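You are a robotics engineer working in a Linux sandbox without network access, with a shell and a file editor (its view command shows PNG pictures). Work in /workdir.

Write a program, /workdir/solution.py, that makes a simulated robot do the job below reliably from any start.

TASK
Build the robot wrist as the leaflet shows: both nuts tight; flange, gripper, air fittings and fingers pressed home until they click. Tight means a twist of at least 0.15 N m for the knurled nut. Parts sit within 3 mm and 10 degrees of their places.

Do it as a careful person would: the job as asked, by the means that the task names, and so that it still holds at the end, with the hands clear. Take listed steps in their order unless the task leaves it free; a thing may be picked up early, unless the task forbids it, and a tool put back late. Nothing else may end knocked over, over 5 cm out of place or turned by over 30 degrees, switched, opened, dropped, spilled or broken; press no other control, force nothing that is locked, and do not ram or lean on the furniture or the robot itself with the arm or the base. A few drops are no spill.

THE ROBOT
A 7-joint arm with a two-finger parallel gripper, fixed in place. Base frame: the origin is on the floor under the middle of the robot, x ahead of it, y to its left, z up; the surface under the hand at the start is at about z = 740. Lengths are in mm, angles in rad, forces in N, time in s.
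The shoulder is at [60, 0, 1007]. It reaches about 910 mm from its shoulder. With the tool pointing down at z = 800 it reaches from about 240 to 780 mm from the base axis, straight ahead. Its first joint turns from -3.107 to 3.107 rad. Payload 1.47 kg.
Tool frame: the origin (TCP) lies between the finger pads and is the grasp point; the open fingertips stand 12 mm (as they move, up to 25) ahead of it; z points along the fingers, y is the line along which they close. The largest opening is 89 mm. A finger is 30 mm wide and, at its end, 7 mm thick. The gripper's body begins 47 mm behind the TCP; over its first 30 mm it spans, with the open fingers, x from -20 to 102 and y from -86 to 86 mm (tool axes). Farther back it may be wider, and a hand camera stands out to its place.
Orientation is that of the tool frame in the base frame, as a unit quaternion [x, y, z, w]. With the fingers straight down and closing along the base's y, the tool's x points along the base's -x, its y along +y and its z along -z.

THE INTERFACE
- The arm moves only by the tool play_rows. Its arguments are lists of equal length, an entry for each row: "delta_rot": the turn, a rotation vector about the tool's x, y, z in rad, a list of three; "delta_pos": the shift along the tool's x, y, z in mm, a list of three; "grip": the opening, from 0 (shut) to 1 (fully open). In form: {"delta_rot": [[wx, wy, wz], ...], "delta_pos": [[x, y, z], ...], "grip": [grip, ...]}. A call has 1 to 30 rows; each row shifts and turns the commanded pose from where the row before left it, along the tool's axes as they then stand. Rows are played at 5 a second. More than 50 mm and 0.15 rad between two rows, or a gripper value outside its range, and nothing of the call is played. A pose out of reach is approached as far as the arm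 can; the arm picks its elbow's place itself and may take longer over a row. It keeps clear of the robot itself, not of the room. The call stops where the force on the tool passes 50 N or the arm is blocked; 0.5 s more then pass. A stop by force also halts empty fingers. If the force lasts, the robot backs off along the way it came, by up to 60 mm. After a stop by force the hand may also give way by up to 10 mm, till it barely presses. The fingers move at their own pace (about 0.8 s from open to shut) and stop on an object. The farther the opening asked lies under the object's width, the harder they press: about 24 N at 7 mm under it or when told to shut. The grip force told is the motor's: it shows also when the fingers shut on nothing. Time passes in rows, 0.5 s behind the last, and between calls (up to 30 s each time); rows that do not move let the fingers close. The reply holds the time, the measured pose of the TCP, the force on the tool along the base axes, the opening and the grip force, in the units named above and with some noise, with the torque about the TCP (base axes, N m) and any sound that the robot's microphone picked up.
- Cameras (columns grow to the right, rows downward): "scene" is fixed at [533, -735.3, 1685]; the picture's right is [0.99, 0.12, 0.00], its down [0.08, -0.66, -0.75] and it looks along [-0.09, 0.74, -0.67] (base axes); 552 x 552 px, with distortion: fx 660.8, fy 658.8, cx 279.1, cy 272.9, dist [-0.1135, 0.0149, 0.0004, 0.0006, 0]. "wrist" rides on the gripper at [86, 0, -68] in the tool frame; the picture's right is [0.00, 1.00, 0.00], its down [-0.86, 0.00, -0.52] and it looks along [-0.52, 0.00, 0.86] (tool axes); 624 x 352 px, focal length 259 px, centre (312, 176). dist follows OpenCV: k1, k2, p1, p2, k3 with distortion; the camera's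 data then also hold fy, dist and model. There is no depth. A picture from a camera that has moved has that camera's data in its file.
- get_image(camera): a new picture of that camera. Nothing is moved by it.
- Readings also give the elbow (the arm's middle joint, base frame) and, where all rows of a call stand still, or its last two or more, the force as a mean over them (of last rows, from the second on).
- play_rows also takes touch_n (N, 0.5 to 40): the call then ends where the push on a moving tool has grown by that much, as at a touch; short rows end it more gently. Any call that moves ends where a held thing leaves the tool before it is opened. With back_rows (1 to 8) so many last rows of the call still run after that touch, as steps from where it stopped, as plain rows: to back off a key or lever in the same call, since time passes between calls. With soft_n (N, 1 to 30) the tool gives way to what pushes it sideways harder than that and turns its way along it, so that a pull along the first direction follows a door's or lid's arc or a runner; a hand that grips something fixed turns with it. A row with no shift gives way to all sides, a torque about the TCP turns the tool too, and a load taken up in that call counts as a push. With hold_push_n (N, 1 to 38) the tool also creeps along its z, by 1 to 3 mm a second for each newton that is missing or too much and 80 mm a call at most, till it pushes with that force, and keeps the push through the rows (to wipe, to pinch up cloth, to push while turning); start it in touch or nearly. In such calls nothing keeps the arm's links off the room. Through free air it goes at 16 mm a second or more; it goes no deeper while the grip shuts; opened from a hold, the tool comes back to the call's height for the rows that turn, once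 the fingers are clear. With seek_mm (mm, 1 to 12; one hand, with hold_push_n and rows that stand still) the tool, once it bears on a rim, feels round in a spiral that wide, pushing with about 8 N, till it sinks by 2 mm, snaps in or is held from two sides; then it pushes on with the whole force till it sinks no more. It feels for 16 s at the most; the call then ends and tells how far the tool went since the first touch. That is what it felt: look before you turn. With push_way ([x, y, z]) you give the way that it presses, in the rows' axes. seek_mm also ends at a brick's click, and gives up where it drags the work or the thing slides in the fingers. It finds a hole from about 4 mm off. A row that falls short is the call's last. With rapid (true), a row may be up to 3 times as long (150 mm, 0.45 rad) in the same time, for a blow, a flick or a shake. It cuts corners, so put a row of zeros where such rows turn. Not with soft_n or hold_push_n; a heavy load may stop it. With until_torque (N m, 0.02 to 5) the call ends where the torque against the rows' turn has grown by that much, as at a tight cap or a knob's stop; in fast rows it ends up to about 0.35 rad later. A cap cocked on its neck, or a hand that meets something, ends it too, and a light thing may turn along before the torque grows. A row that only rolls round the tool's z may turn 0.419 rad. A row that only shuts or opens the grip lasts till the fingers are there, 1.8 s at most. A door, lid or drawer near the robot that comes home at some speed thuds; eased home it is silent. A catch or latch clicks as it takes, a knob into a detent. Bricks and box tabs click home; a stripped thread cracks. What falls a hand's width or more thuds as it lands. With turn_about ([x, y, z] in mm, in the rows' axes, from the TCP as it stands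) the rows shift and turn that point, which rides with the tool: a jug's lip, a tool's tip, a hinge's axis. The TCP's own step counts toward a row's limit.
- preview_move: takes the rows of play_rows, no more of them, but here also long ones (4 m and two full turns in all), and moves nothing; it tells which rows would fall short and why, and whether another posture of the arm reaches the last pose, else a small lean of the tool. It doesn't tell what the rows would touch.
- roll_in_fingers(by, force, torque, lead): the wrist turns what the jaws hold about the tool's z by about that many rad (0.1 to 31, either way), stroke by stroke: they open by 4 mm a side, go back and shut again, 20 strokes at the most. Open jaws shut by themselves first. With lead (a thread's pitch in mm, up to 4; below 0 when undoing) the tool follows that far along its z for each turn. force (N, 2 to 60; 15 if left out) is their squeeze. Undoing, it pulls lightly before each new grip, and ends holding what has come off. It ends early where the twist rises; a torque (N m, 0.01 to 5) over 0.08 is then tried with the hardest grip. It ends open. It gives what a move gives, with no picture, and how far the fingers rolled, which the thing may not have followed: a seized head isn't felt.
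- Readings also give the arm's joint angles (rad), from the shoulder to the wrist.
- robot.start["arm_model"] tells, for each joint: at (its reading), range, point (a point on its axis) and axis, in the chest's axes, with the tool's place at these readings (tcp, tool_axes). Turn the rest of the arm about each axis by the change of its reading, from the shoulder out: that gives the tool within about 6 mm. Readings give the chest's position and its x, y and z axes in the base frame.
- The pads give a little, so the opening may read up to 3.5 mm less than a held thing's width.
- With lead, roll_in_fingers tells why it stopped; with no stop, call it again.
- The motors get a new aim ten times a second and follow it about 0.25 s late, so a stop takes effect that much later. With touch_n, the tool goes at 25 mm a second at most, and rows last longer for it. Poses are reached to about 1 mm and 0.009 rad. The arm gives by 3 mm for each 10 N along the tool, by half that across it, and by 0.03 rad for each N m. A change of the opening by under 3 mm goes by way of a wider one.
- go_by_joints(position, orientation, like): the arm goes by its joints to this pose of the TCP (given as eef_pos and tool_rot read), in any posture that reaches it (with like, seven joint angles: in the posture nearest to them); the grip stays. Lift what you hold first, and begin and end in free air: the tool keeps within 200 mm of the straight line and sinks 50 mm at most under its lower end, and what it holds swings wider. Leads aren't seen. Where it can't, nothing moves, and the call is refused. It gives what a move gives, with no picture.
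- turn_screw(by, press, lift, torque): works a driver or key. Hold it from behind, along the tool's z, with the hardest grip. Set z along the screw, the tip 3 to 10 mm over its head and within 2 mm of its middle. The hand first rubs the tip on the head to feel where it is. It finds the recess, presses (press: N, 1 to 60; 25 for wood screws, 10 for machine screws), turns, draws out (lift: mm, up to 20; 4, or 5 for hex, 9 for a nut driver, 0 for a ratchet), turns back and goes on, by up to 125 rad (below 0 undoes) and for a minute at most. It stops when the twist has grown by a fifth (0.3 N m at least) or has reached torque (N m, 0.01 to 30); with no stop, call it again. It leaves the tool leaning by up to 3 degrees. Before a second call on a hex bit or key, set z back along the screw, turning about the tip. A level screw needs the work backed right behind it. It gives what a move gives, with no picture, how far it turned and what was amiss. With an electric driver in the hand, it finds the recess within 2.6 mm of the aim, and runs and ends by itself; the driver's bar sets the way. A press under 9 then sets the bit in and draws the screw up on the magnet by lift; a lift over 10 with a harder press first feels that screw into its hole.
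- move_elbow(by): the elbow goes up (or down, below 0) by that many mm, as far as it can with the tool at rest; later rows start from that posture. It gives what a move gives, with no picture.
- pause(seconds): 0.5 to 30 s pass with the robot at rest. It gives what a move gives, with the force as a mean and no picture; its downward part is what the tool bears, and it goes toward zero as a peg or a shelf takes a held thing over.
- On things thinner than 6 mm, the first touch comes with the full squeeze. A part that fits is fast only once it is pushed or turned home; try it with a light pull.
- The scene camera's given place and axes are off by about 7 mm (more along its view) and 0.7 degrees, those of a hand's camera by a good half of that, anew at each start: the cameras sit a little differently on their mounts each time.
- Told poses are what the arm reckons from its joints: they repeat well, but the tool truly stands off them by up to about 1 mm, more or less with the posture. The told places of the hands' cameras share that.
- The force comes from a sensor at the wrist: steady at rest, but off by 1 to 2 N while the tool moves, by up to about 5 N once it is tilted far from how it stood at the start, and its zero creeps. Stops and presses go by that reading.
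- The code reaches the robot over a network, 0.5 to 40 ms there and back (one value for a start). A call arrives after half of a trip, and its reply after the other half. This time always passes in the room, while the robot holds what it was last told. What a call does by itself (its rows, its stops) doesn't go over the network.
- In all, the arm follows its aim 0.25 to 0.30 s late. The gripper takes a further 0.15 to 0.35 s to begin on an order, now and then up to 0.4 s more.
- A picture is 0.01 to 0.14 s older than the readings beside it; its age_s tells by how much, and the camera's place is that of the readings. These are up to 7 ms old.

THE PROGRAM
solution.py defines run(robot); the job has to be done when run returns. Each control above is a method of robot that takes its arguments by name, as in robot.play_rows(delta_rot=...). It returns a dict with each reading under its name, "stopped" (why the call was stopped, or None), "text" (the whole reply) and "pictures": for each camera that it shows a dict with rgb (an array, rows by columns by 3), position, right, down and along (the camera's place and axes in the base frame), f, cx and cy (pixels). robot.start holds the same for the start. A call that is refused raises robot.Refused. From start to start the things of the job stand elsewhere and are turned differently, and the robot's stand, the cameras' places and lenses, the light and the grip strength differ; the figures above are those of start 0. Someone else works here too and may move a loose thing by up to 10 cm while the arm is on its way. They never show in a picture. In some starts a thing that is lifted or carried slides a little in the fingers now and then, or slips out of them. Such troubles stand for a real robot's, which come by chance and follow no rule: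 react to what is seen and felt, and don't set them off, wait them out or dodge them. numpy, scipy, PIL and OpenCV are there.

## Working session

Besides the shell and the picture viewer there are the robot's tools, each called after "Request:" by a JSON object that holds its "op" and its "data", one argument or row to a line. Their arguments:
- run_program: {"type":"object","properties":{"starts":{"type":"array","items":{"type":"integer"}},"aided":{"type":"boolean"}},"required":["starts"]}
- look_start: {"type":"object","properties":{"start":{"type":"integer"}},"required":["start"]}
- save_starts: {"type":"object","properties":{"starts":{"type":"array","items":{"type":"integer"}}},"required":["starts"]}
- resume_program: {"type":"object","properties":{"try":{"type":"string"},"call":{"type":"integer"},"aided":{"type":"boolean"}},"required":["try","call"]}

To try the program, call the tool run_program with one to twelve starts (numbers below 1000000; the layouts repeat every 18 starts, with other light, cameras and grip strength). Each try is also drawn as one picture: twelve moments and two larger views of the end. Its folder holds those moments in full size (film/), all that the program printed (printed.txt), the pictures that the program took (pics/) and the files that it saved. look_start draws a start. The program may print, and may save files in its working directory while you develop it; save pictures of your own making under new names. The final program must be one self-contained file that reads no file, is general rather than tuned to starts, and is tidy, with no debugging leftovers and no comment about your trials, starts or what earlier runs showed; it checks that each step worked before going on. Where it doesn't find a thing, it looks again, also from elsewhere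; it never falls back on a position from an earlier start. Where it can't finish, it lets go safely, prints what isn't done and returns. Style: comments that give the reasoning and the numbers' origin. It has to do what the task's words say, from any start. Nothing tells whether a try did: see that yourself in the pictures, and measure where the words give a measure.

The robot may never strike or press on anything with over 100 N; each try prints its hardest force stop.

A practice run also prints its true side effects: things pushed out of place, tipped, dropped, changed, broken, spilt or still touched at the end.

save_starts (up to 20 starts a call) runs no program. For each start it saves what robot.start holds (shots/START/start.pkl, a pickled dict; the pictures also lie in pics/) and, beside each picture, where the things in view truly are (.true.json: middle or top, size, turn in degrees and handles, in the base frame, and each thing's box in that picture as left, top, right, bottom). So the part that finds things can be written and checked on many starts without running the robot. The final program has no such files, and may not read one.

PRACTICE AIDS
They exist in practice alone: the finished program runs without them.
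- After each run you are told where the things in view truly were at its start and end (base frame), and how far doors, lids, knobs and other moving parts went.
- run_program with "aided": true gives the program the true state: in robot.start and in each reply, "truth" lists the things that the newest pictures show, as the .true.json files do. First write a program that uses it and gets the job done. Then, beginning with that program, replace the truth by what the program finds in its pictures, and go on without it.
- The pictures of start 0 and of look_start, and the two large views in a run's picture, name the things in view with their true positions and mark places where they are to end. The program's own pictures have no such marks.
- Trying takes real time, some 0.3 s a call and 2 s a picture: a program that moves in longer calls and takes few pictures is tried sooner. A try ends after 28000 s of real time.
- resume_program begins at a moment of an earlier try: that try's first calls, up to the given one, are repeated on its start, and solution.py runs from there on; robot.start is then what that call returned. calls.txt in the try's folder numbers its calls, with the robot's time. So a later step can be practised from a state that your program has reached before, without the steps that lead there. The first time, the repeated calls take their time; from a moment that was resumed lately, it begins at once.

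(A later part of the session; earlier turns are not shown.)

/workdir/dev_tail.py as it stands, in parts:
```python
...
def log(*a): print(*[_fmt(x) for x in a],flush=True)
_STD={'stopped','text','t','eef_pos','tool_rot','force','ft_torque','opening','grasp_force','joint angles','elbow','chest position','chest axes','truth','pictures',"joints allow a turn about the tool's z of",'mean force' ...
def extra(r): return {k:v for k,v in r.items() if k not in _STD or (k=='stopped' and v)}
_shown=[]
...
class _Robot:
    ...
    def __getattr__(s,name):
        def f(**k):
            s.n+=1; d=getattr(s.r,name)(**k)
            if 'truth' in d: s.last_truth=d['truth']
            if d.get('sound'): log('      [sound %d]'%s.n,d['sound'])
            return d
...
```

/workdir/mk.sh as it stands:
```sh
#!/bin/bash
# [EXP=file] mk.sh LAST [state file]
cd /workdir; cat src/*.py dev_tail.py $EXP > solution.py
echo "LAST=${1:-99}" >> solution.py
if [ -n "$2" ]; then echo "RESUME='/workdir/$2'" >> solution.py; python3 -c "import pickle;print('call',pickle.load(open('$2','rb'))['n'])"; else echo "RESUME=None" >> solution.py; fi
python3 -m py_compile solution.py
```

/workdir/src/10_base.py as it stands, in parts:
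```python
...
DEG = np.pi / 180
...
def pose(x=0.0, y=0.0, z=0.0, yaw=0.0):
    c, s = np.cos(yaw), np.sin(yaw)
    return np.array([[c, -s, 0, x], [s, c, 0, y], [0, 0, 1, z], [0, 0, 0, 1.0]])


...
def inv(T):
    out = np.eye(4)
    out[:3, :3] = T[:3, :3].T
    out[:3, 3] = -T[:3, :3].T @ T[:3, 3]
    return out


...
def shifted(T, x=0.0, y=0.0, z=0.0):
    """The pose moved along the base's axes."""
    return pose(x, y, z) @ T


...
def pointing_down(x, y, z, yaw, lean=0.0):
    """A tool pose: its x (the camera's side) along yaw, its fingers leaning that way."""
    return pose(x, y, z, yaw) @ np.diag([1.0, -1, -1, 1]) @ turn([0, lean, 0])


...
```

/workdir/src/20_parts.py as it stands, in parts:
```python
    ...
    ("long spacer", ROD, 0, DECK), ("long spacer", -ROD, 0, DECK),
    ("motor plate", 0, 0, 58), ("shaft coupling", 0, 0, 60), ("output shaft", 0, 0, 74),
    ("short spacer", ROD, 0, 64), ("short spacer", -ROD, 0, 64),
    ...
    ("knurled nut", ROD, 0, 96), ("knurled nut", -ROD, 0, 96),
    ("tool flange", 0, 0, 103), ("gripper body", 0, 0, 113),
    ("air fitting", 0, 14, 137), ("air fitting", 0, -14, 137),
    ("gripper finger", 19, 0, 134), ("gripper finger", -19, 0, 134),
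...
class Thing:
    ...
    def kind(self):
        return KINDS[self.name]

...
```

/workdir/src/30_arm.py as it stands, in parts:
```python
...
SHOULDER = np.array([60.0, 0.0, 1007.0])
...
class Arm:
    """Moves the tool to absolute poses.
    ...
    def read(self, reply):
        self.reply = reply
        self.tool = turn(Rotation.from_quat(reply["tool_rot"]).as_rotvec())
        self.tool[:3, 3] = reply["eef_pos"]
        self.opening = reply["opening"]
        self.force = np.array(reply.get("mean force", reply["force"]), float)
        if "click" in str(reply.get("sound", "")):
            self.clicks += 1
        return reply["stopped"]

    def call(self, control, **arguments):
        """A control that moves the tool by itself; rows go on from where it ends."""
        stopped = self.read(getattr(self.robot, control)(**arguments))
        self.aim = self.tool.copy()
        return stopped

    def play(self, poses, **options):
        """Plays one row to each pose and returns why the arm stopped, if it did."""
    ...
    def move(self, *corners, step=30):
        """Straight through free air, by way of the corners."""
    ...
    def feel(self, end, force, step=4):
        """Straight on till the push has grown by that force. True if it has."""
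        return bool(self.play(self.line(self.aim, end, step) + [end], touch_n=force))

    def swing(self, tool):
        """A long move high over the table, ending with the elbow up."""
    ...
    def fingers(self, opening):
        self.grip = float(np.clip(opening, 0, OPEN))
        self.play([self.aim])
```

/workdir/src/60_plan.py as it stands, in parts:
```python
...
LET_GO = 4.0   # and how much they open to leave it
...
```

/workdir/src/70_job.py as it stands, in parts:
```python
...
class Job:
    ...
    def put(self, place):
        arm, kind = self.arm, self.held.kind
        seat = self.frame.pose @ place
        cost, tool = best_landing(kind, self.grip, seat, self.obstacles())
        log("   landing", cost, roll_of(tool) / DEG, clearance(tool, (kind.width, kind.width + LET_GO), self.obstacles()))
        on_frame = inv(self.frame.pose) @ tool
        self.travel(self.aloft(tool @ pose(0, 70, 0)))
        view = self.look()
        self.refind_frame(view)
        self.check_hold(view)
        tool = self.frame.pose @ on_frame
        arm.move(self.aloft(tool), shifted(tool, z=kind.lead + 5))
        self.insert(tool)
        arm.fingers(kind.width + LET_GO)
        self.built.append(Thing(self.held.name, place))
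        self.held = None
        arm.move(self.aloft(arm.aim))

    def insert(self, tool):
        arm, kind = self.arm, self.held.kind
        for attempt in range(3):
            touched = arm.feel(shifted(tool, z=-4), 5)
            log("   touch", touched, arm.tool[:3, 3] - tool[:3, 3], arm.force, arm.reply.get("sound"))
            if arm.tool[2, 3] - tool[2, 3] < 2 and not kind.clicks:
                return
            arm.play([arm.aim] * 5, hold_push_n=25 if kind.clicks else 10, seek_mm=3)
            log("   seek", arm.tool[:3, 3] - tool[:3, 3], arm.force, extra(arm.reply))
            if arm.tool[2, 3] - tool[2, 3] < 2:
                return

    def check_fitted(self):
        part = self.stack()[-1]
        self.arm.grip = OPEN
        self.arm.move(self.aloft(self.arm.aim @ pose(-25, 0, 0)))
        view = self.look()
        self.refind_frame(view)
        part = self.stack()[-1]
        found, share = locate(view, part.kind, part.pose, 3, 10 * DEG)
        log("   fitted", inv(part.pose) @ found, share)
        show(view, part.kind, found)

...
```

```bash
cd /workdir && python3 - <<'EOF'
import re
s=open('src/70_job.py').read()
s=s.replace('''        self.insert(tool)
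        arm.fingers(kind.width + LET_GO)
''','''        if self.held.name == "knurled nut":
            self.screw_down(tool)
        else:
            self.insert(tool)
            arm.fingers(kind.width + LET_GO)
''')
s=s.replace('''    def check_fitted(self):''','''    def screw_down(self, tool):
        arm = self.arm
        self.insert(shifted(tool, z=6))
        for _ in range(3):
            stopped = arm.call("roll_in_fingers", by=31, force=15, torque=0.25, lead=1.0)
            log("   roll", arm.reply["t"], arm.tool[:3, 3] - tool[:3, 3], arm.opening, extra(arm.reply))
            arm.grip = arm.opening
            if stopped:
                break

    def check_fitted(self):''')
s=s.replace('''log("   touch", touched, arm.tool[:3, 3] - tool[:3, 3], arm.force, arm.reply.get("sound"))''','''log("   touch", touched, arm.tool[:3, 3] - tool[:3, 3], arm.force, arm.reply["ft_torque"], [k for k in extra(arm.reply) if "stopped" not in k])''')
open('src/70_job.py','w').write(s)
s=open('dev_tail.py').read()
s=s.replace("or (k=='stopped' and v)}","or (k=='stopped' and v) if not k.startswith('stopped in')}")
open('dev_tail.py','w').write(s)
EOF
sed -i 's/("output shaft", 0, 0, 74)/("output shaft", 0, 0, 73)/' src/20_parts.py
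./mk.sh 13 runs/013_start0/state12.pkl
```

```text
call 235
```

Request:
{"op": "resume_program", "data": {
  "try": "013_start0",
  "call": 235,
  "aided": true
}}

```text
start 0: the program ran to its end; ended at 783 s after 37 calls; force stops 0; side effects: none; picture: runs/014_start0/film.png
truly, at the start (base frame, mm): wrist frame middle [440.0, 162.0, 796.0], turned 145.0 degrees; stepper motor middle [506.0, 291.0, 765.0], turned 115.0 degrees; driver board middle [326.0, 527.0, 765.0], turned -45.0 degrees; long spacer middle [475.0, 464.0, 759.0], turned -118.0 degrees; short spacer middle [214.0, 483.0, 752.0], turned -89.0 degrees; long spacer middle [181.0, 633.0, 759.0], turned -113.0 degrees; short spacer middle [605.0, 362.0, 752.0], turned -126.0 degrees; motor plate middle [639.0, 109.0, 755.0], turned -44.0 degrees; bearing plate middle [695.0, 167.0, 756.0], turned -44.0 degrees; shaft coupling middle [617.0, 321.0, 752.0], turned -38.0 degrees; output shaft middle [390.0, 629.0, 759.0], turned -24.0 degrees; ball bearing middle [373.0, 486.0, 763.0], turned -45.0 degrees; knurled nut middle [575.0, 23.0, 747.0], turned -81.0 degrees; knurled nut middle [586.0, -85.0, 747.0], turned 57.0 degrees; tool flange middle [583.0, 236.0, 749.0], turned 39.0 degrees; gripper body middle [123.0, 347.0, 755.0], turned 160.0 degrees
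truly, at the end (base frame, mm): wrist frame middle [439.0, 161.0, 796.0], turned 145.0 degrees; stepper motor middle [437.0, 158.0, 785.0], turned 145.0 degrees; driver board middle [463.0, 194.0, 781.0], turned 145.0 degrees; long spacer middle [401.0, 187.0, 779.0], turned 160.0 degrees; long spacer middle [476.0, 134.0, 779.0], turned 127.0 degrees; short spacer middle [476.0, 134.0, 816.0], turned -127.0 degrees; motor plate middle [439.0, 160.0, 801.0], turned -35.0 degrees; bearing plate middle [439.0, 161.0, 832.0], turned -35.0 degrees; output shaft middle [439.0, 161.0, 832.0], turned -35.0 degrees; knurled nut middle [401.0, 187.0, 842.0], turned -71.0 degrees; knurled nut middle [477.0, 134.0, 842.0], turned 64.0 degrees; tool flange middle [439.0, 161.0, 851.0], turned -36.0 degrees; gripper body middle [123.0, 347.0, 755.0], turned 160.0 degrees; gripper finger middle [281.0, 322.0, 761.0], turned -129.0 degrees; air fitting middle [394.0, 563.0, 750.0], turned 8.0 degrees; gripper finger middle [550.0, 432.0, 761.0], turned 172.0 degrees
STEP 12 knurled nut call 235
   seen <-0.13 -0.70 -0.00 | 0.0 0.0 0.0> 0.98
   gripped 21.70 24.00 [0.03 0.35 0.06] <-0.28 -0.35 0.03 | -0.0 -0.3 -0.1>
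   landing 9.39 -1.51 3.26
   frame <0.66 -0.20 -0.58 | 0.0 0.0 -0.3> 0.95
   in hand [-0.99  0.4  -0.02] 0.68 21.70
   touch True [0.39 0.61 0.36] [0.3 0.  0.6] [-0.05, 0.06, 0.0] []
   roll 639.50 [0.19 0.41 4.26] 32.70 {'fingers rolled': 18.326, 'strokes': 7}
   roll 700.30 [-0.01  0.41  1.86] 32.70 {'fingers rolled': 15.708, 'strokes': 6}
   roll 750.70 [-0.81  0.21  0.96] 33.40 {'stopped': 'the twist at the wrist rose to the torque asked for', 'fingers rolled': 7.662, 'strokes': 5}
   frame <-0.48 -0.01 0.20 | 0.0 0.0 -0.2> 0.86
   fitted <0.87 -1.16 0.00 | 0.0 0.0 -0.0> 0.45
   truth [[47.2, 0.5, 96.4, 144, 0], [-45.4, -0.0, 96.4, -81, 0]]
STEP 13 tool flange call 254
   seen <0.14 -0.64 0.00 | 0.0 0.0 -0.5> 0.88
   gripped 39.10 23.60 [-0.07 -0.24 -0.03] <0.15 -0.49 -0.07 | 0.2 -0.1 0.1>
   landing 3.94 42.82 9.59
   frame <-0.06 -0.06 -0.12 | 0.0 0.0 0.1> 0.82
   in hand [ 0.25 -0.1  -0.  ] 0.73 39.10
   touch True [0.02 0.43 6.68] [-0.5 -0.1  0.9] [0.01, 0.01, 0.0] []
   seek [ 0.32  0.43 -8.82] [-1.97  0.02 13.25] {'stopped': 'stopped in row 5: it sank and bears again, or is held from two sides; the commanded pose is now the measured one', 'the tool went since the first touch': [0.0, -0.1, -15.1], 'heard': 'snap'}
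   frame <0.25 0.54 0.51 | 0.0 0.0 0.0> 0.97
   fitted <-0.28 -1.01 0.00 | 0.0 0.0 -1.5> 0.67
   truth [[1.0, -0.7, 102.0, 179, 0]]
```

```bash
cd /workdir && cat runs/014_start0/printed.txt
```

```text
STEP 12 knurled nut call 235
   seen <-0.13 -0.70 -0.00 | 0.0 0.0 0.0> 0.98
   gripped 21.70 24.00 [0.03 0.35 0.06] <-0.28 -0.35 0.03 | -0.0 -0.3 -0.1>
   landing 9.39 -1.51 3.26
   frame <0.66 -0.20 -0.58 | 0.0 0.0 -0.3> 0.95
   in hand [-0.99  0.4  -0.02] 0.68 21.70
   touch True [0.39 0.61 0.36] [0.3 0.  0.6] [-0.05, 0.06, 0.0] []
   roll 639.50 [0.19 0.41 4.26] 32.70 {'fingers rolled': 18.326, 'strokes': 7}
   roll 700.30 [-0.01  0.41  1.86] 32.70 {'fingers rolled': 15.708, 'strokes': 6}
   roll 750.70 [-0.81  0.21  0.96] 33.40 {'stopped': 'the twist at the wrist rose to the torque asked for', 'fingers rolled': 7.662, 'strokes': 5}
   frame <-0.48 -0.01 0.20 | 0.0 0.0 -0.2> 0.86
   fitted <0.87 -1.16 0.00 | 0.0 0.0 -0.0> 0.45
   truth [[47.2, 0.5, 96.4, 144, 0], [-45.4, -0.0, 96.4, -81, 0]]
STEP 13 tool flange call 254
   seen <0.14 -0.64 0.00 | 0.0 0.0 -0.5> 0.88
   gripped 39.10 23.60 [-0.07 -0.24 -0.03] <0.15 -0.49 -0.07 | 0.2 -0.1 0.1>
   landing 3.94 42.82 9.59
   frame <-0.06 -0.06 -0.12 | 0.0 0.0 0.1> 0.82
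   in hand [ 0.25 -0.1  -0.  ] 0.73 39.10
   touch True [0.02 0.43 6.68] [-0.5 -0.1  0.9] [0.01, 0.01, 0.0] []
   seek [ 0.32  0.43 -8.82] [-1.97  0.02 13.25] {'stopped': 'stopped in row 5: it sank and bears again, or is held from two sides; the commanded pose is now the measured one', 'the tool went since the first touch': [0.0, -0.1, -15.1], 'heard': 'snap'}
   frame <0.25 0.54 0.51 | 0.0 0.0 0.0> 0.97
   fitted <-0.28 -1.01 0.00 | 0.0 0.0 -1.5> 0.67
   truth [[1.0, -0.7, 102.0, 179, 0]]
```

```bash
cd /workdir && sed -i 's/if "click" in str(reply.get("sound", "")):/if "snap" in str(reply.get("heard", "")):/' src/30_arm.py && sed -i "s/if d.get('sound'): log('      \[sound %d\]'%s.n,d\['sound'\])/if d.get('heard'): log('      [heard %d]'%s.n,d['heard'])/" dev_tail.py && sed -i 's/("tool flange", 0, 0, 103), ("gripper body", 0, 0, 113)/("tool flange", 0, 0, 102), ("gripper body", 0, 0, 112)/; s/14, 137)/14, 136)/g; s/0, 134)/0, 133)/g' src/20_parts.py && cat > tmp/e3.py <<'EOF'

def _insert(self,tool):
    arm=self.arm; kind=self.held.kind; c=arm.clicks
    def st(tag): log("   "+tag, arm.tool[:3, 3] - tool[:3, 3], arm.force, arm.reply["ft_torque"],arm.opening,{k:str(v)[:40] for k,v in extra(arm.reply).items()})
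    arm.feel(shifted(tool, z=-4), 4); st('touch')
    if arm.tool[2,3]-tool[2,3]>kind.lead-2:
        arm.play([arm.aim] * 5, hold_push_n=8, seek_mm=3); st('seek')
    for f in (8,12,16,20,25,30):
        if arm.clicks>c: break
        arm.feel(shifted(tool, z=-12), f,step=1); st('push %d'%f)
Job.insert=_insert
EOF
EXP=tmp/e3.py ./mk.sh 18 runs/014_start0/state14.pkl
```

```text
call 272
```

Request:
{"op": "resume_program", "data": {
  "try": "014_start0",
  "call": 272,
  "aided": true
}}

```text
start 0: the program ran to its end; ended at 917 s after 87 calls; force stops 0; side effects: none; picture: runs/015_start0/film.png
truly, at the start (base frame, mm): wrist frame middle [440.0, 162.0, 796.0], turned 145.0 degrees; stepper motor middle [506.0, 291.0, 765.0], turned 115.0 degrees; driver board middle [326.0, 527.0, 765.0], turned -45.0 degrees; long spacer middle [475.0, 464.0, 759.0], turned -118.0 degrees; short spacer middle [214.0, 483.0, 752.0], turned -89.0 degrees; long spacer middle [181.0, 633.0, 759.0], turned -113.0 degrees; short spacer middle [605.0, 362.0, 752.0], turned -126.0 degrees; motor plate middle [639.0, 109.0, 755.0], turned -44.0 degrees; bearing plate middle [695.0, 167.0, 756.0], turned -44.0 degrees; shaft coupling middle [617.0, 321.0, 752.0], turned -38.0 degrees; output shaft middle [390.0, 629.0, 759.0], turned -24.0 degrees; ball bearing middle [373.0, 486.0, 763.0], turned -45.0 degrees; knurled nut middle [575.0, 23.0, 747.0], turned -81.0 degrees; knurled nut middle [586.0, -85.0, 747.0], turned 57.0 degrees; tool flange middle [583.0, 236.0, 749.0], turned 39.0 degrees; gripper body middle [123.0, 347.0, 755.0], turned 160.0 degrees
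truly, at the end (base frame, mm): wrist frame middle [439.0, 161.0, 796.0], turned 145.0 degrees; stepper motor middle [437.0, 158.0, 785.0], turned 145.0 degrees; driver board middle [463.0, 194.0, 781.0], turned 145.0 degrees; long spacer middle [401.0, 187.0, 779.0], turned 160.0 degrees; long spacer middle [476.0, 134.0, 779.0], turned 127.0 degrees; short spacer middle [476.0, 134.0, 816.0], turned -127.0 degrees; motor plate middle [439.0, 160.0, 801.0], turned -35.0 degrees; bearing plate middle [439.0, 161.0, 832.0], turned -35.0 degrees; knurled nut middle [401.0, 187.0, 842.0], turned -71.0 degrees; knurled nut middle [477.0, 134.0, 842.0], turned 64.0 degrees; gripper body middle [439.0, 161.0, 867.0], turned -35.0 degrees; gripper finger middle [424.0, 172.0, 895.0], turned 145.0 degrees; air fitting middle [447.0, 172.0, 886.0], turned -33.0 degrees; gripper finger middle [455.0, 150.0, 895.0], turned 145.0 degrees; air fitting middle [431.0, 149.0, 886.0], turned 3.0 degrees; plate rest middle [667.0, 138.0, 746.0], turned -44.0 degrees
 air fitting call 290
   seen <0.81 -0.08 -0.00 | 0.0 0.0 0.0> 0.82
   gripped 11.80 23.70 [ 0.09 -0.15  0.39] <0.11 0.28 -0.06 | 0.1 -0.2 0.1>
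   landing 8.96 -12.28 3.47
   frame <0.03 0.01 -0.23 | 0.0 0.0 0.0> 0.98
   in hand [-0.47  0.08 -0.01] 0.37 11.80
      [heard 303] snap
   touch [ 0.09  0.47 -0.55] [-0.3 -0.1  0.5] [0.0, -0.03, 0.0] 11.80 {'stopped': 'stopped in row 5: the force on the tool ', 'heard': 'snap'}
   frame <-0.33 0.08 0.52 | 0.0 0.0 0.1> 1.00
   fitted <0.34 -0.35 -0.00 | 0.0 0.0 -0.0> 0.74
   truth []
STEP 16 air fitting call 307
   seen <1.01 -0.83 -0.00 | 0.0 0.0 -0.0> 0.85
   gripped 12.20 24.00 [ 0.29 -0.2   0.1 ] <-0.04 -0.33 -0.16 | 0.1 -0.2 -0.0>
   landing 8.92 -15.56 3.49
   frame <0.13 -0.10 -0.35 | 0.0 0.0 -0.1> 0.94
   in hand [-0.3  -0.12 -0.  ] 0.53 12.20
      [heard 320] snap
   touch [ 0.13  0.67 -0.72] [ 0.1 -0.1  1.1] [0.06, -0.01, 0.0] 12.20 {'stopped': 'stopped in row 5: the force on the tool ', 'heard': 'snap'}
   frame <-0.10 -0.11 0.50 | 0.0 0.0 0.1> 0.91
   fitted <0.25 -0.52 -0.00 | 0.0 0.0 0.0> 0.75
   truth [[1.0, -13.9, 134.8, -178, 0]]
STEP 17 gripper finger call 324
   seen <-0.55 0.85 -0.00 | 0.0 0.0 -0.9> 0.69
   gripped 17.90 24.20 [ 0.38 -0.38  0.29] <0.32 -0.41 0.05 | 0.1 -0.2 0.0>
   landing 14.25 60.14 1.87
   frame <-0.26 0.37 -0.75 | 0.0 0.0 -0.0> 0.99
   in hand [ 0.42 -0.32  0.02] 0.71 17.90
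      [heard 337] pop, pop
   touch [0.08 0.9  7.33] [-0.2 -0.2 -0.2] [0.02, -0.04, 0.0] 17.90 {'stopped': 'stopped in row 4: the force on the tool ', 'heard': 'pop, pop'}
      [heard 338] snap, snap, snap
   seek [0.98 1.4  1.83] [-1.74 -0.07  5.59] [0.04, -0.03, 0.0] 17.90 {'stopped': 'stopped in row 5: it sank and bears agai', 'the tool went since the first touch': '[0.4, 1.1, -0.6]', 'heard': 'snap, snap, snap'}
   frame <0.01 0.05 0.46 | 0.0 0.0 0.0> 0.97
   fitted <0.76 -0.73 -0.00 | 0.0 0.0 0.6> 0.71
   truth [[20.1, -1.1, 134.1, 0, 0]]
STEP 18 gripper finger call 342
   seen <-0.95 0.49 -0.00 | 0.0 0.0 1.0> 0.75
   gripped 17.90 23.70 [ 0.18 -0.04  0.34] <-0.15 0.20 0.05 | -0.2 0.1 0.1>
   landing 14.27 55.76 1.86
   frame <-0.33 -0.46 -0.65 | 0.0 0.0 -0.2> 1.00
   in hand [-0.33  0.37  0.01] 0.60 17.90
      [heard 355] snap
   touch [0.42 0.72 1.62] [-0.2 -0.1  0.9] [0.07, -0.02, 0.01] 17.90 {'stopped': 'stopped in row 6: the force on the tool ', 'heard': 'snap'}
   frame <0.76 0.17 0.14 | 0.0 0.0 0.1> 0.98
   fitted <1.06 -1.10 0.00 | 0.0 0.0 -0.0> 0.53
   truth [[19.7, -0.8, 134.6, 0, 0]]
```

```bash
cd /workdir && cat runs/015_start0/printed.txt
```

```text
STEP 14 gripper body call 272
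   seen <-0.52 -0.30 -0.00 | 0.0 0.0 0.3> 0.98
   gripped 46.00 24.30 [ 0.05 -0.13  0.25] <-0.46 -0.05 -0.25 | 0.1 0.1 -0.1>
   landing 3.46 57.83 11.67
   frame <-0.46 -0.25 -0.45 | 0.0 0.0 0.2> 0.96
   in hand [ 0.69 -0.11  0.04] 0.23 46.00
   touch [ 0.15  1.18 11.41] [-0.8 -0.2 -0.1] [0.07, 0.06, 0.0] 46.00 {'stopped': 'stopped in row 3: the force on the tool '}
      [heard 286] snap
   seek [-0.05  0.58  6.41] [-2.45  0.33  5.16] [-0.01, -0.03, 0.01] 46.00 {'stopped': 'stopped in row 5: it sank and bears agai', 'the tool went since the first touch': '[-0.6, -0.3, -4.8]', 'heard': 'snap'}
   frame <0.45 0.04 0.19 | 0.0 0.0 -0.2> 1.00
   fitted <-0.33 -0.74 -0.00 | 0.0 0.0 0.2> 0.80
   truth [[1.0, -0.4, 112.2, -180, 0]]
STEP 15 air fitting call 290
   seen <0.81 -0.08 -0.00 | 0.0 0.0 0.0> 0.82
   gripped 11.80 23.70 [ 0.09 -0.15  0.39] <0.11 0.28 -0.06 | 0.1 -0.2 0.1>
   landing 8.96 -12.28 3.47
   frame <0.03 0.01 -0.23 | 0.0 0.0 0.0> 0.98
   in hand [-0.47  0.08 -0.01] 0.37 11.80
      [heard 303] snap
   touch [ 0.09  0.47 -0.55] [-0.3 -0.1  0.5] [0.0, -0.03, 0.0] 11.80 {'stopped': 'stopped in row 5: the force on the tool ', 'heard': 'snap'}
   frame <-0.33 0.08 0.52 | 0.0 0.0 0.1> 1.00
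   fitted <0.34 -0.35 -0.00 | 0.0 0.0 -0.0> 0.74
   truth []
STEP 16 air fitting call 307
   seen <1.01 -0.83 -0.00 | 0.0 0.0 -0.0> 0.85
   gripped 12.20 24.00 [ 0.29 -0.2   0.1 ] <-0.04 -0.33 -0.16 | 0.1 -0.2 -0.0>
   landing 8.92 -15.56 3.49
   frame <0.13 -0.10 -0.35 | 0.0 0.0 -0.1> 0.94
   in hand [-0.3  -0.12 -0.  ] 0.53 12.20
      [heard 320] snap
   touch [ 0.13  0.67 -0.72] [ 0.1 -0.1  1.1] [0.06, -0.01, 0.0] 12.20 {'stopped': 'stopped in row 5: the force on the tool ', 'heard': 'snap'}
   frame <-0.10 -0.11 0.50 | 0.0 0.0 0.1> 0.91
   fitted <0.25 -0.52 -0.00 | 0.0 0.0 0.0> 0.75
   truth [[1.0, -13.9, 134.8, -178, 0]]
STEP 17 gripper finger call 324
   seen <-0.55 0.85 -0.00 | 0.0 0.0 -0.9> 0.69
   gripped 17.90 24.20 [ 0.38 -0.38  0.29] <0.32 -0.41 0.05 | 0.1 -0.2 0.0>
   landing 14.25 60.14 1.87
   frame <-0.26 0.37 -0.75 | 0.0 0.0 -0.0> 0.99
   in hand [ 0.42 -0.32  0.02] 0.71 17.90
      [heard 337] pop, pop
   touch [0.08 0.9  7.33] [-0.2 -0.2 -0.2] [0.02, -0.04, 0.0] 17.90 {'stopped': 'stopped in row 4: the force on the tool ', 'heard': 'pop, pop'}
      [heard 338] snap, snap, snap
   seek [0.98 1.4  1.83] [-1.74 -0.07  5.59] [0.04, -0.03, 0.0] 17.90 {'stopped': 'stopped in row 5: it sank and bears agai', 'the tool went since the first touch': '[0.4, 1.1, -0.6]', 'heard': 'snap, snap, snap'}
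   frame <0.01 0.05 0.46 | 0.0 0.0 0.0> 0.97
   fitted <0.76 -0.73 -0.00 | 0.0 0.0 0.6> 0.71
   truth [[20.1, -1.1, 134.1, 0, 0]]
STEP 18 gripper finger call 342
   seen <-0.95 0.49 -0.00 | 0.0 0.0 1.0> 0.75
   gripped 17.90 23.70 [ 0.18 -0.04  0.34] <-0.15 0.20 0.05 | -0.2 0.1 0.1>
   landing 14.27 55.76 1.86
   frame <-0.33 -0.46 -0.65 | 0.0 0.0 -0.2> 1.00
   in hand [-0.33  0.37  0.01] 0.60 17.90
      [heard 355] snap
   touch [0.42 0.72 1.62] [-0.2 -0.1  0.9] [0.07, -0.02, 0.01] 17.90 {'stopped': 'stopped in row 6: the force on the tool ', 'heard': 'snap'}
   frame <0.76 0.17 0.14 | 0.0 0.0 0.1> 0.98
   fitted <1.06 -1.10 0.00 | 0.0 0.0 -0.0> 0.53
   truth [[19.7, -0.8, 134.6, 0, 0]]
```

View /workdir/runs/015_start0/film.png

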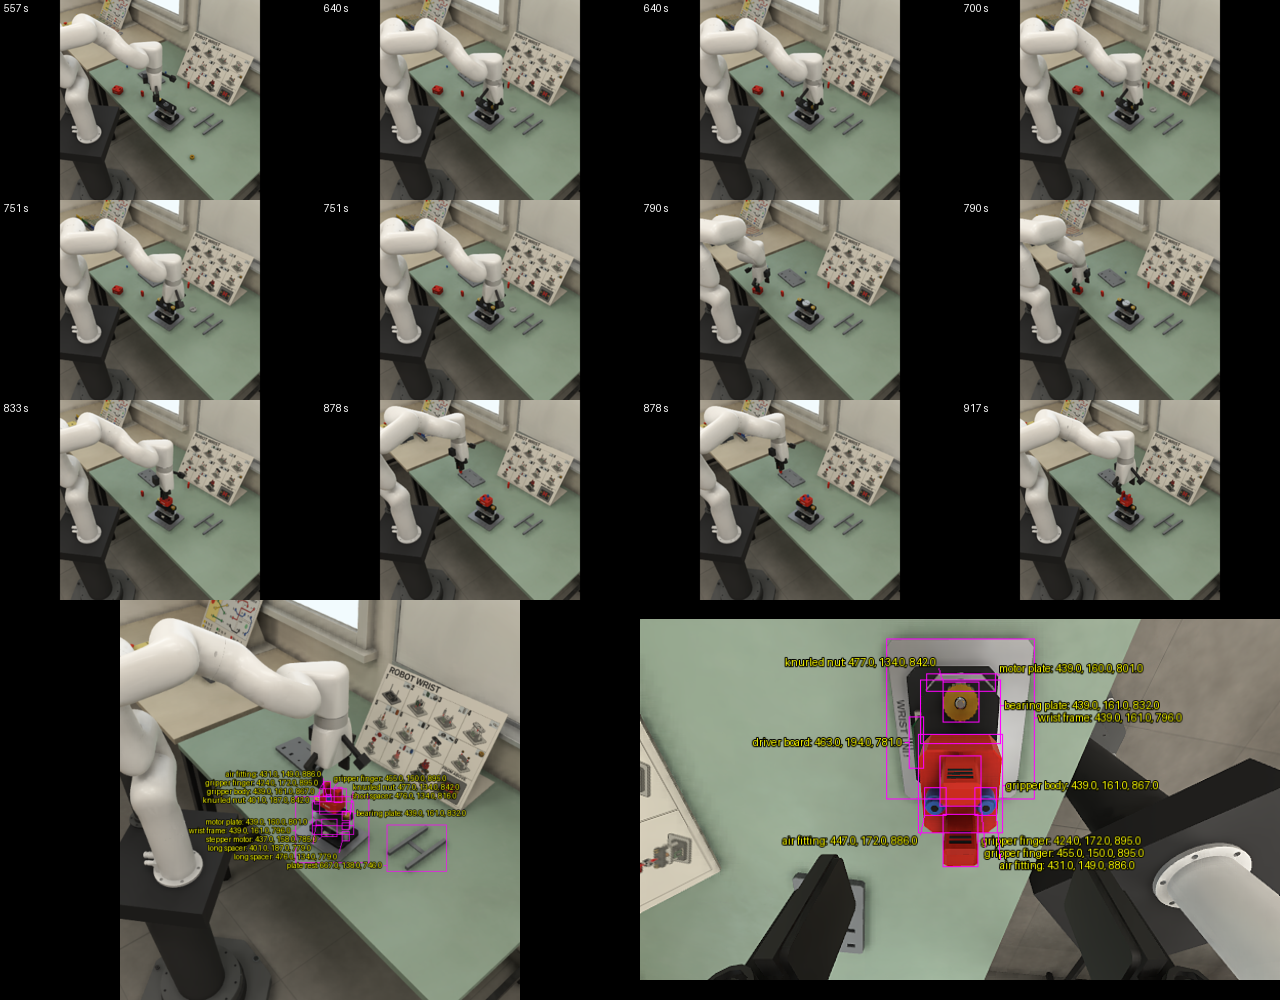

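View /workdir/runs/015_start0/shown.png

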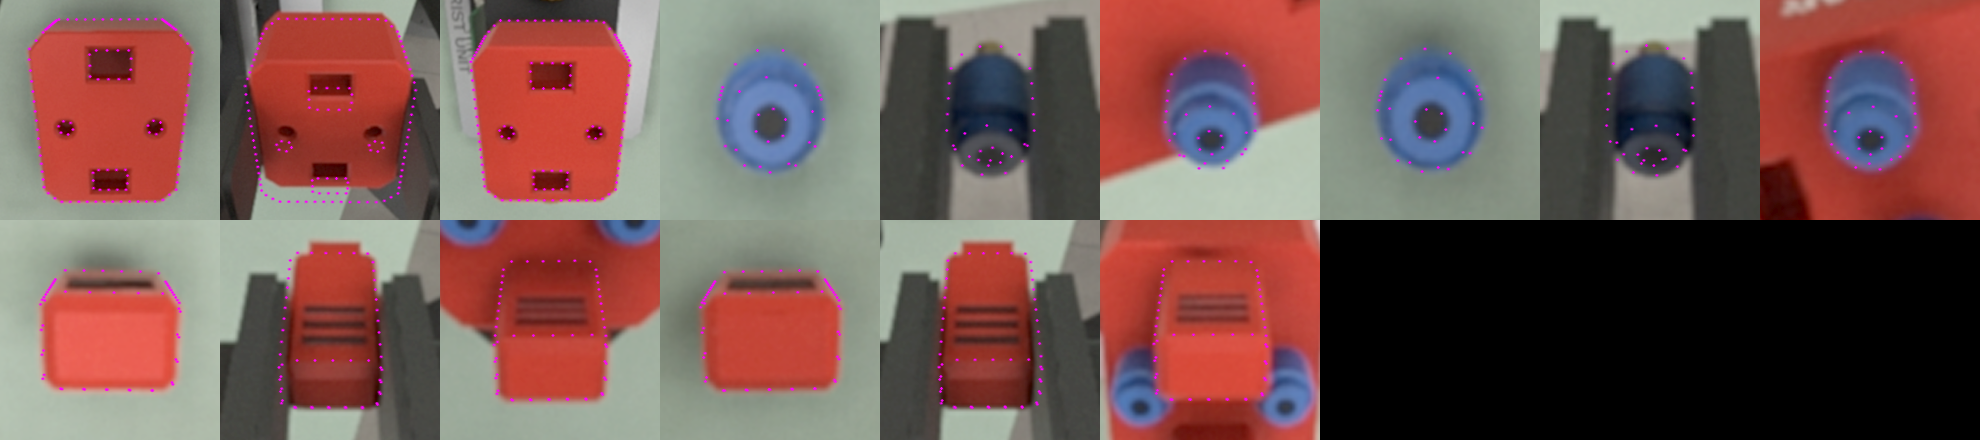

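```bash
cd /workdir && python3 - <<'EOF'
import cv2,glob,numpy as np
ims=[]
for n in range(18):
    f=sorted(glob.glob(f'shots/{n}/pics/*scene.png'))[0]
    im=cv2.resize(cv2.imread(f),(330,330),interpolation=cv2.INTER_AREA); cv2.putText(im,str(n),(5,25),0,.8,(0,255,255),2); ims.append(im)
cv2.imwrite('tmp/m18.png',np.vstack([np.hstack(ims[i:i+6]) for i in range(0,18,6)]))
EOF
```

```text
(no output)
```

View /workdir/tmp/m18.png

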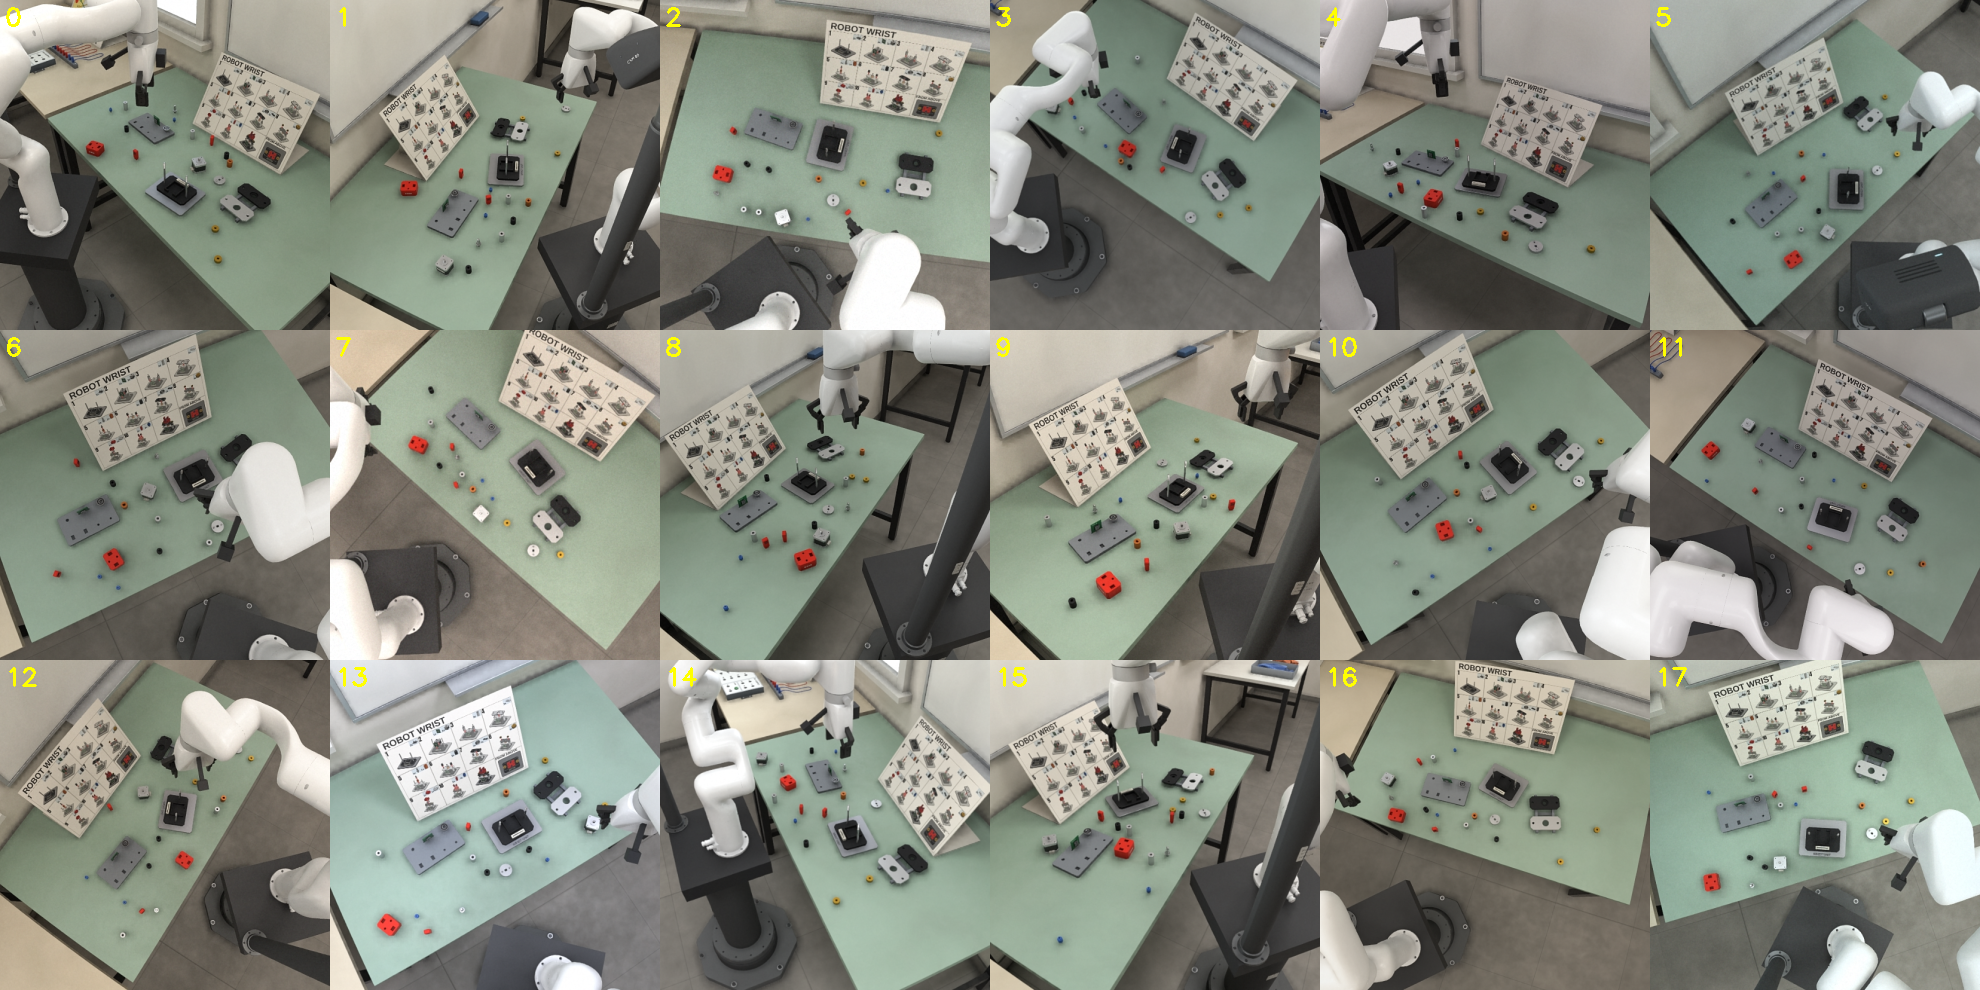

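```bash
cd /workdir && cat > tmp/e4.py <<'EOF'

def run(robot):
    r=_Robot(robot); arm=Arm(r); data=[]; truth=list(robot.start['truth'])
    arm.grip=0; arm.play([arm.aim])
    for k,b in enumerate(np.radians(np.arange(-60,121,20))):
        rad,lean=((400,22),(550,35))[k%2]
        arm.swing(pointing_down(SHOULDER[0]+rad*np.cos(b),rad*np.sin(b),1070,b,lean*DEG))
        t=arm.tool.copy()
        if k in (2,5): 
            arm.play([arm.aim]); log('settle',inv(t)@arm.tool)
        d=r.get_image(camera='wrist'); p=d['pictures']['wrist']
        data.append(dict(pic=dict(p),tool=arm.tool.copy(),opening=arm.opening,truth=d['truth']))
    _pk.dump(dict(views=data,truth=truth),open('sweep.pkl','wb'))
    if abs(robot.start['eef_pos'][0]-361.4)<.3:
        for yaw in (0.3,1.6):
          for side in (70,-70):
            T=pointing_down(440,160,930,yaw)
            arm.swing(shifted(T,z=30)@pose(0,side,0)); arm.move(shifted(T,z=30),shifted(T,z=10)); e=arm.tool[:3,3]-arm.aim[:3,3]; log('over',e)
            arm.feel(shifted(T,z=4),5,step=2); e=arm.tool[:3,3]-arm.aim[:3,3]; log('  down',e)
            arm.feel(shifted(T,-e[0],-e[1],-2),5,step=2); log('  corrected',arm.tool[:3,3]-shifted(T,z=-2)[:3,3])
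            arm.feel(shifted(arm.aim,z=-6),5,step=1); log('  on',arm.tool[:3,3]-shifted(T,z=-8)[:3,3])
            arm.feel(shifted(arm.aim,z=-25),5,step=4); log('  on',arm.tool[:3,3]-shifted(T,z=-33)[:3,3])
EOF
EXP=tmp/e4.py ./mk.sh 18
```

```text
(no output)
```

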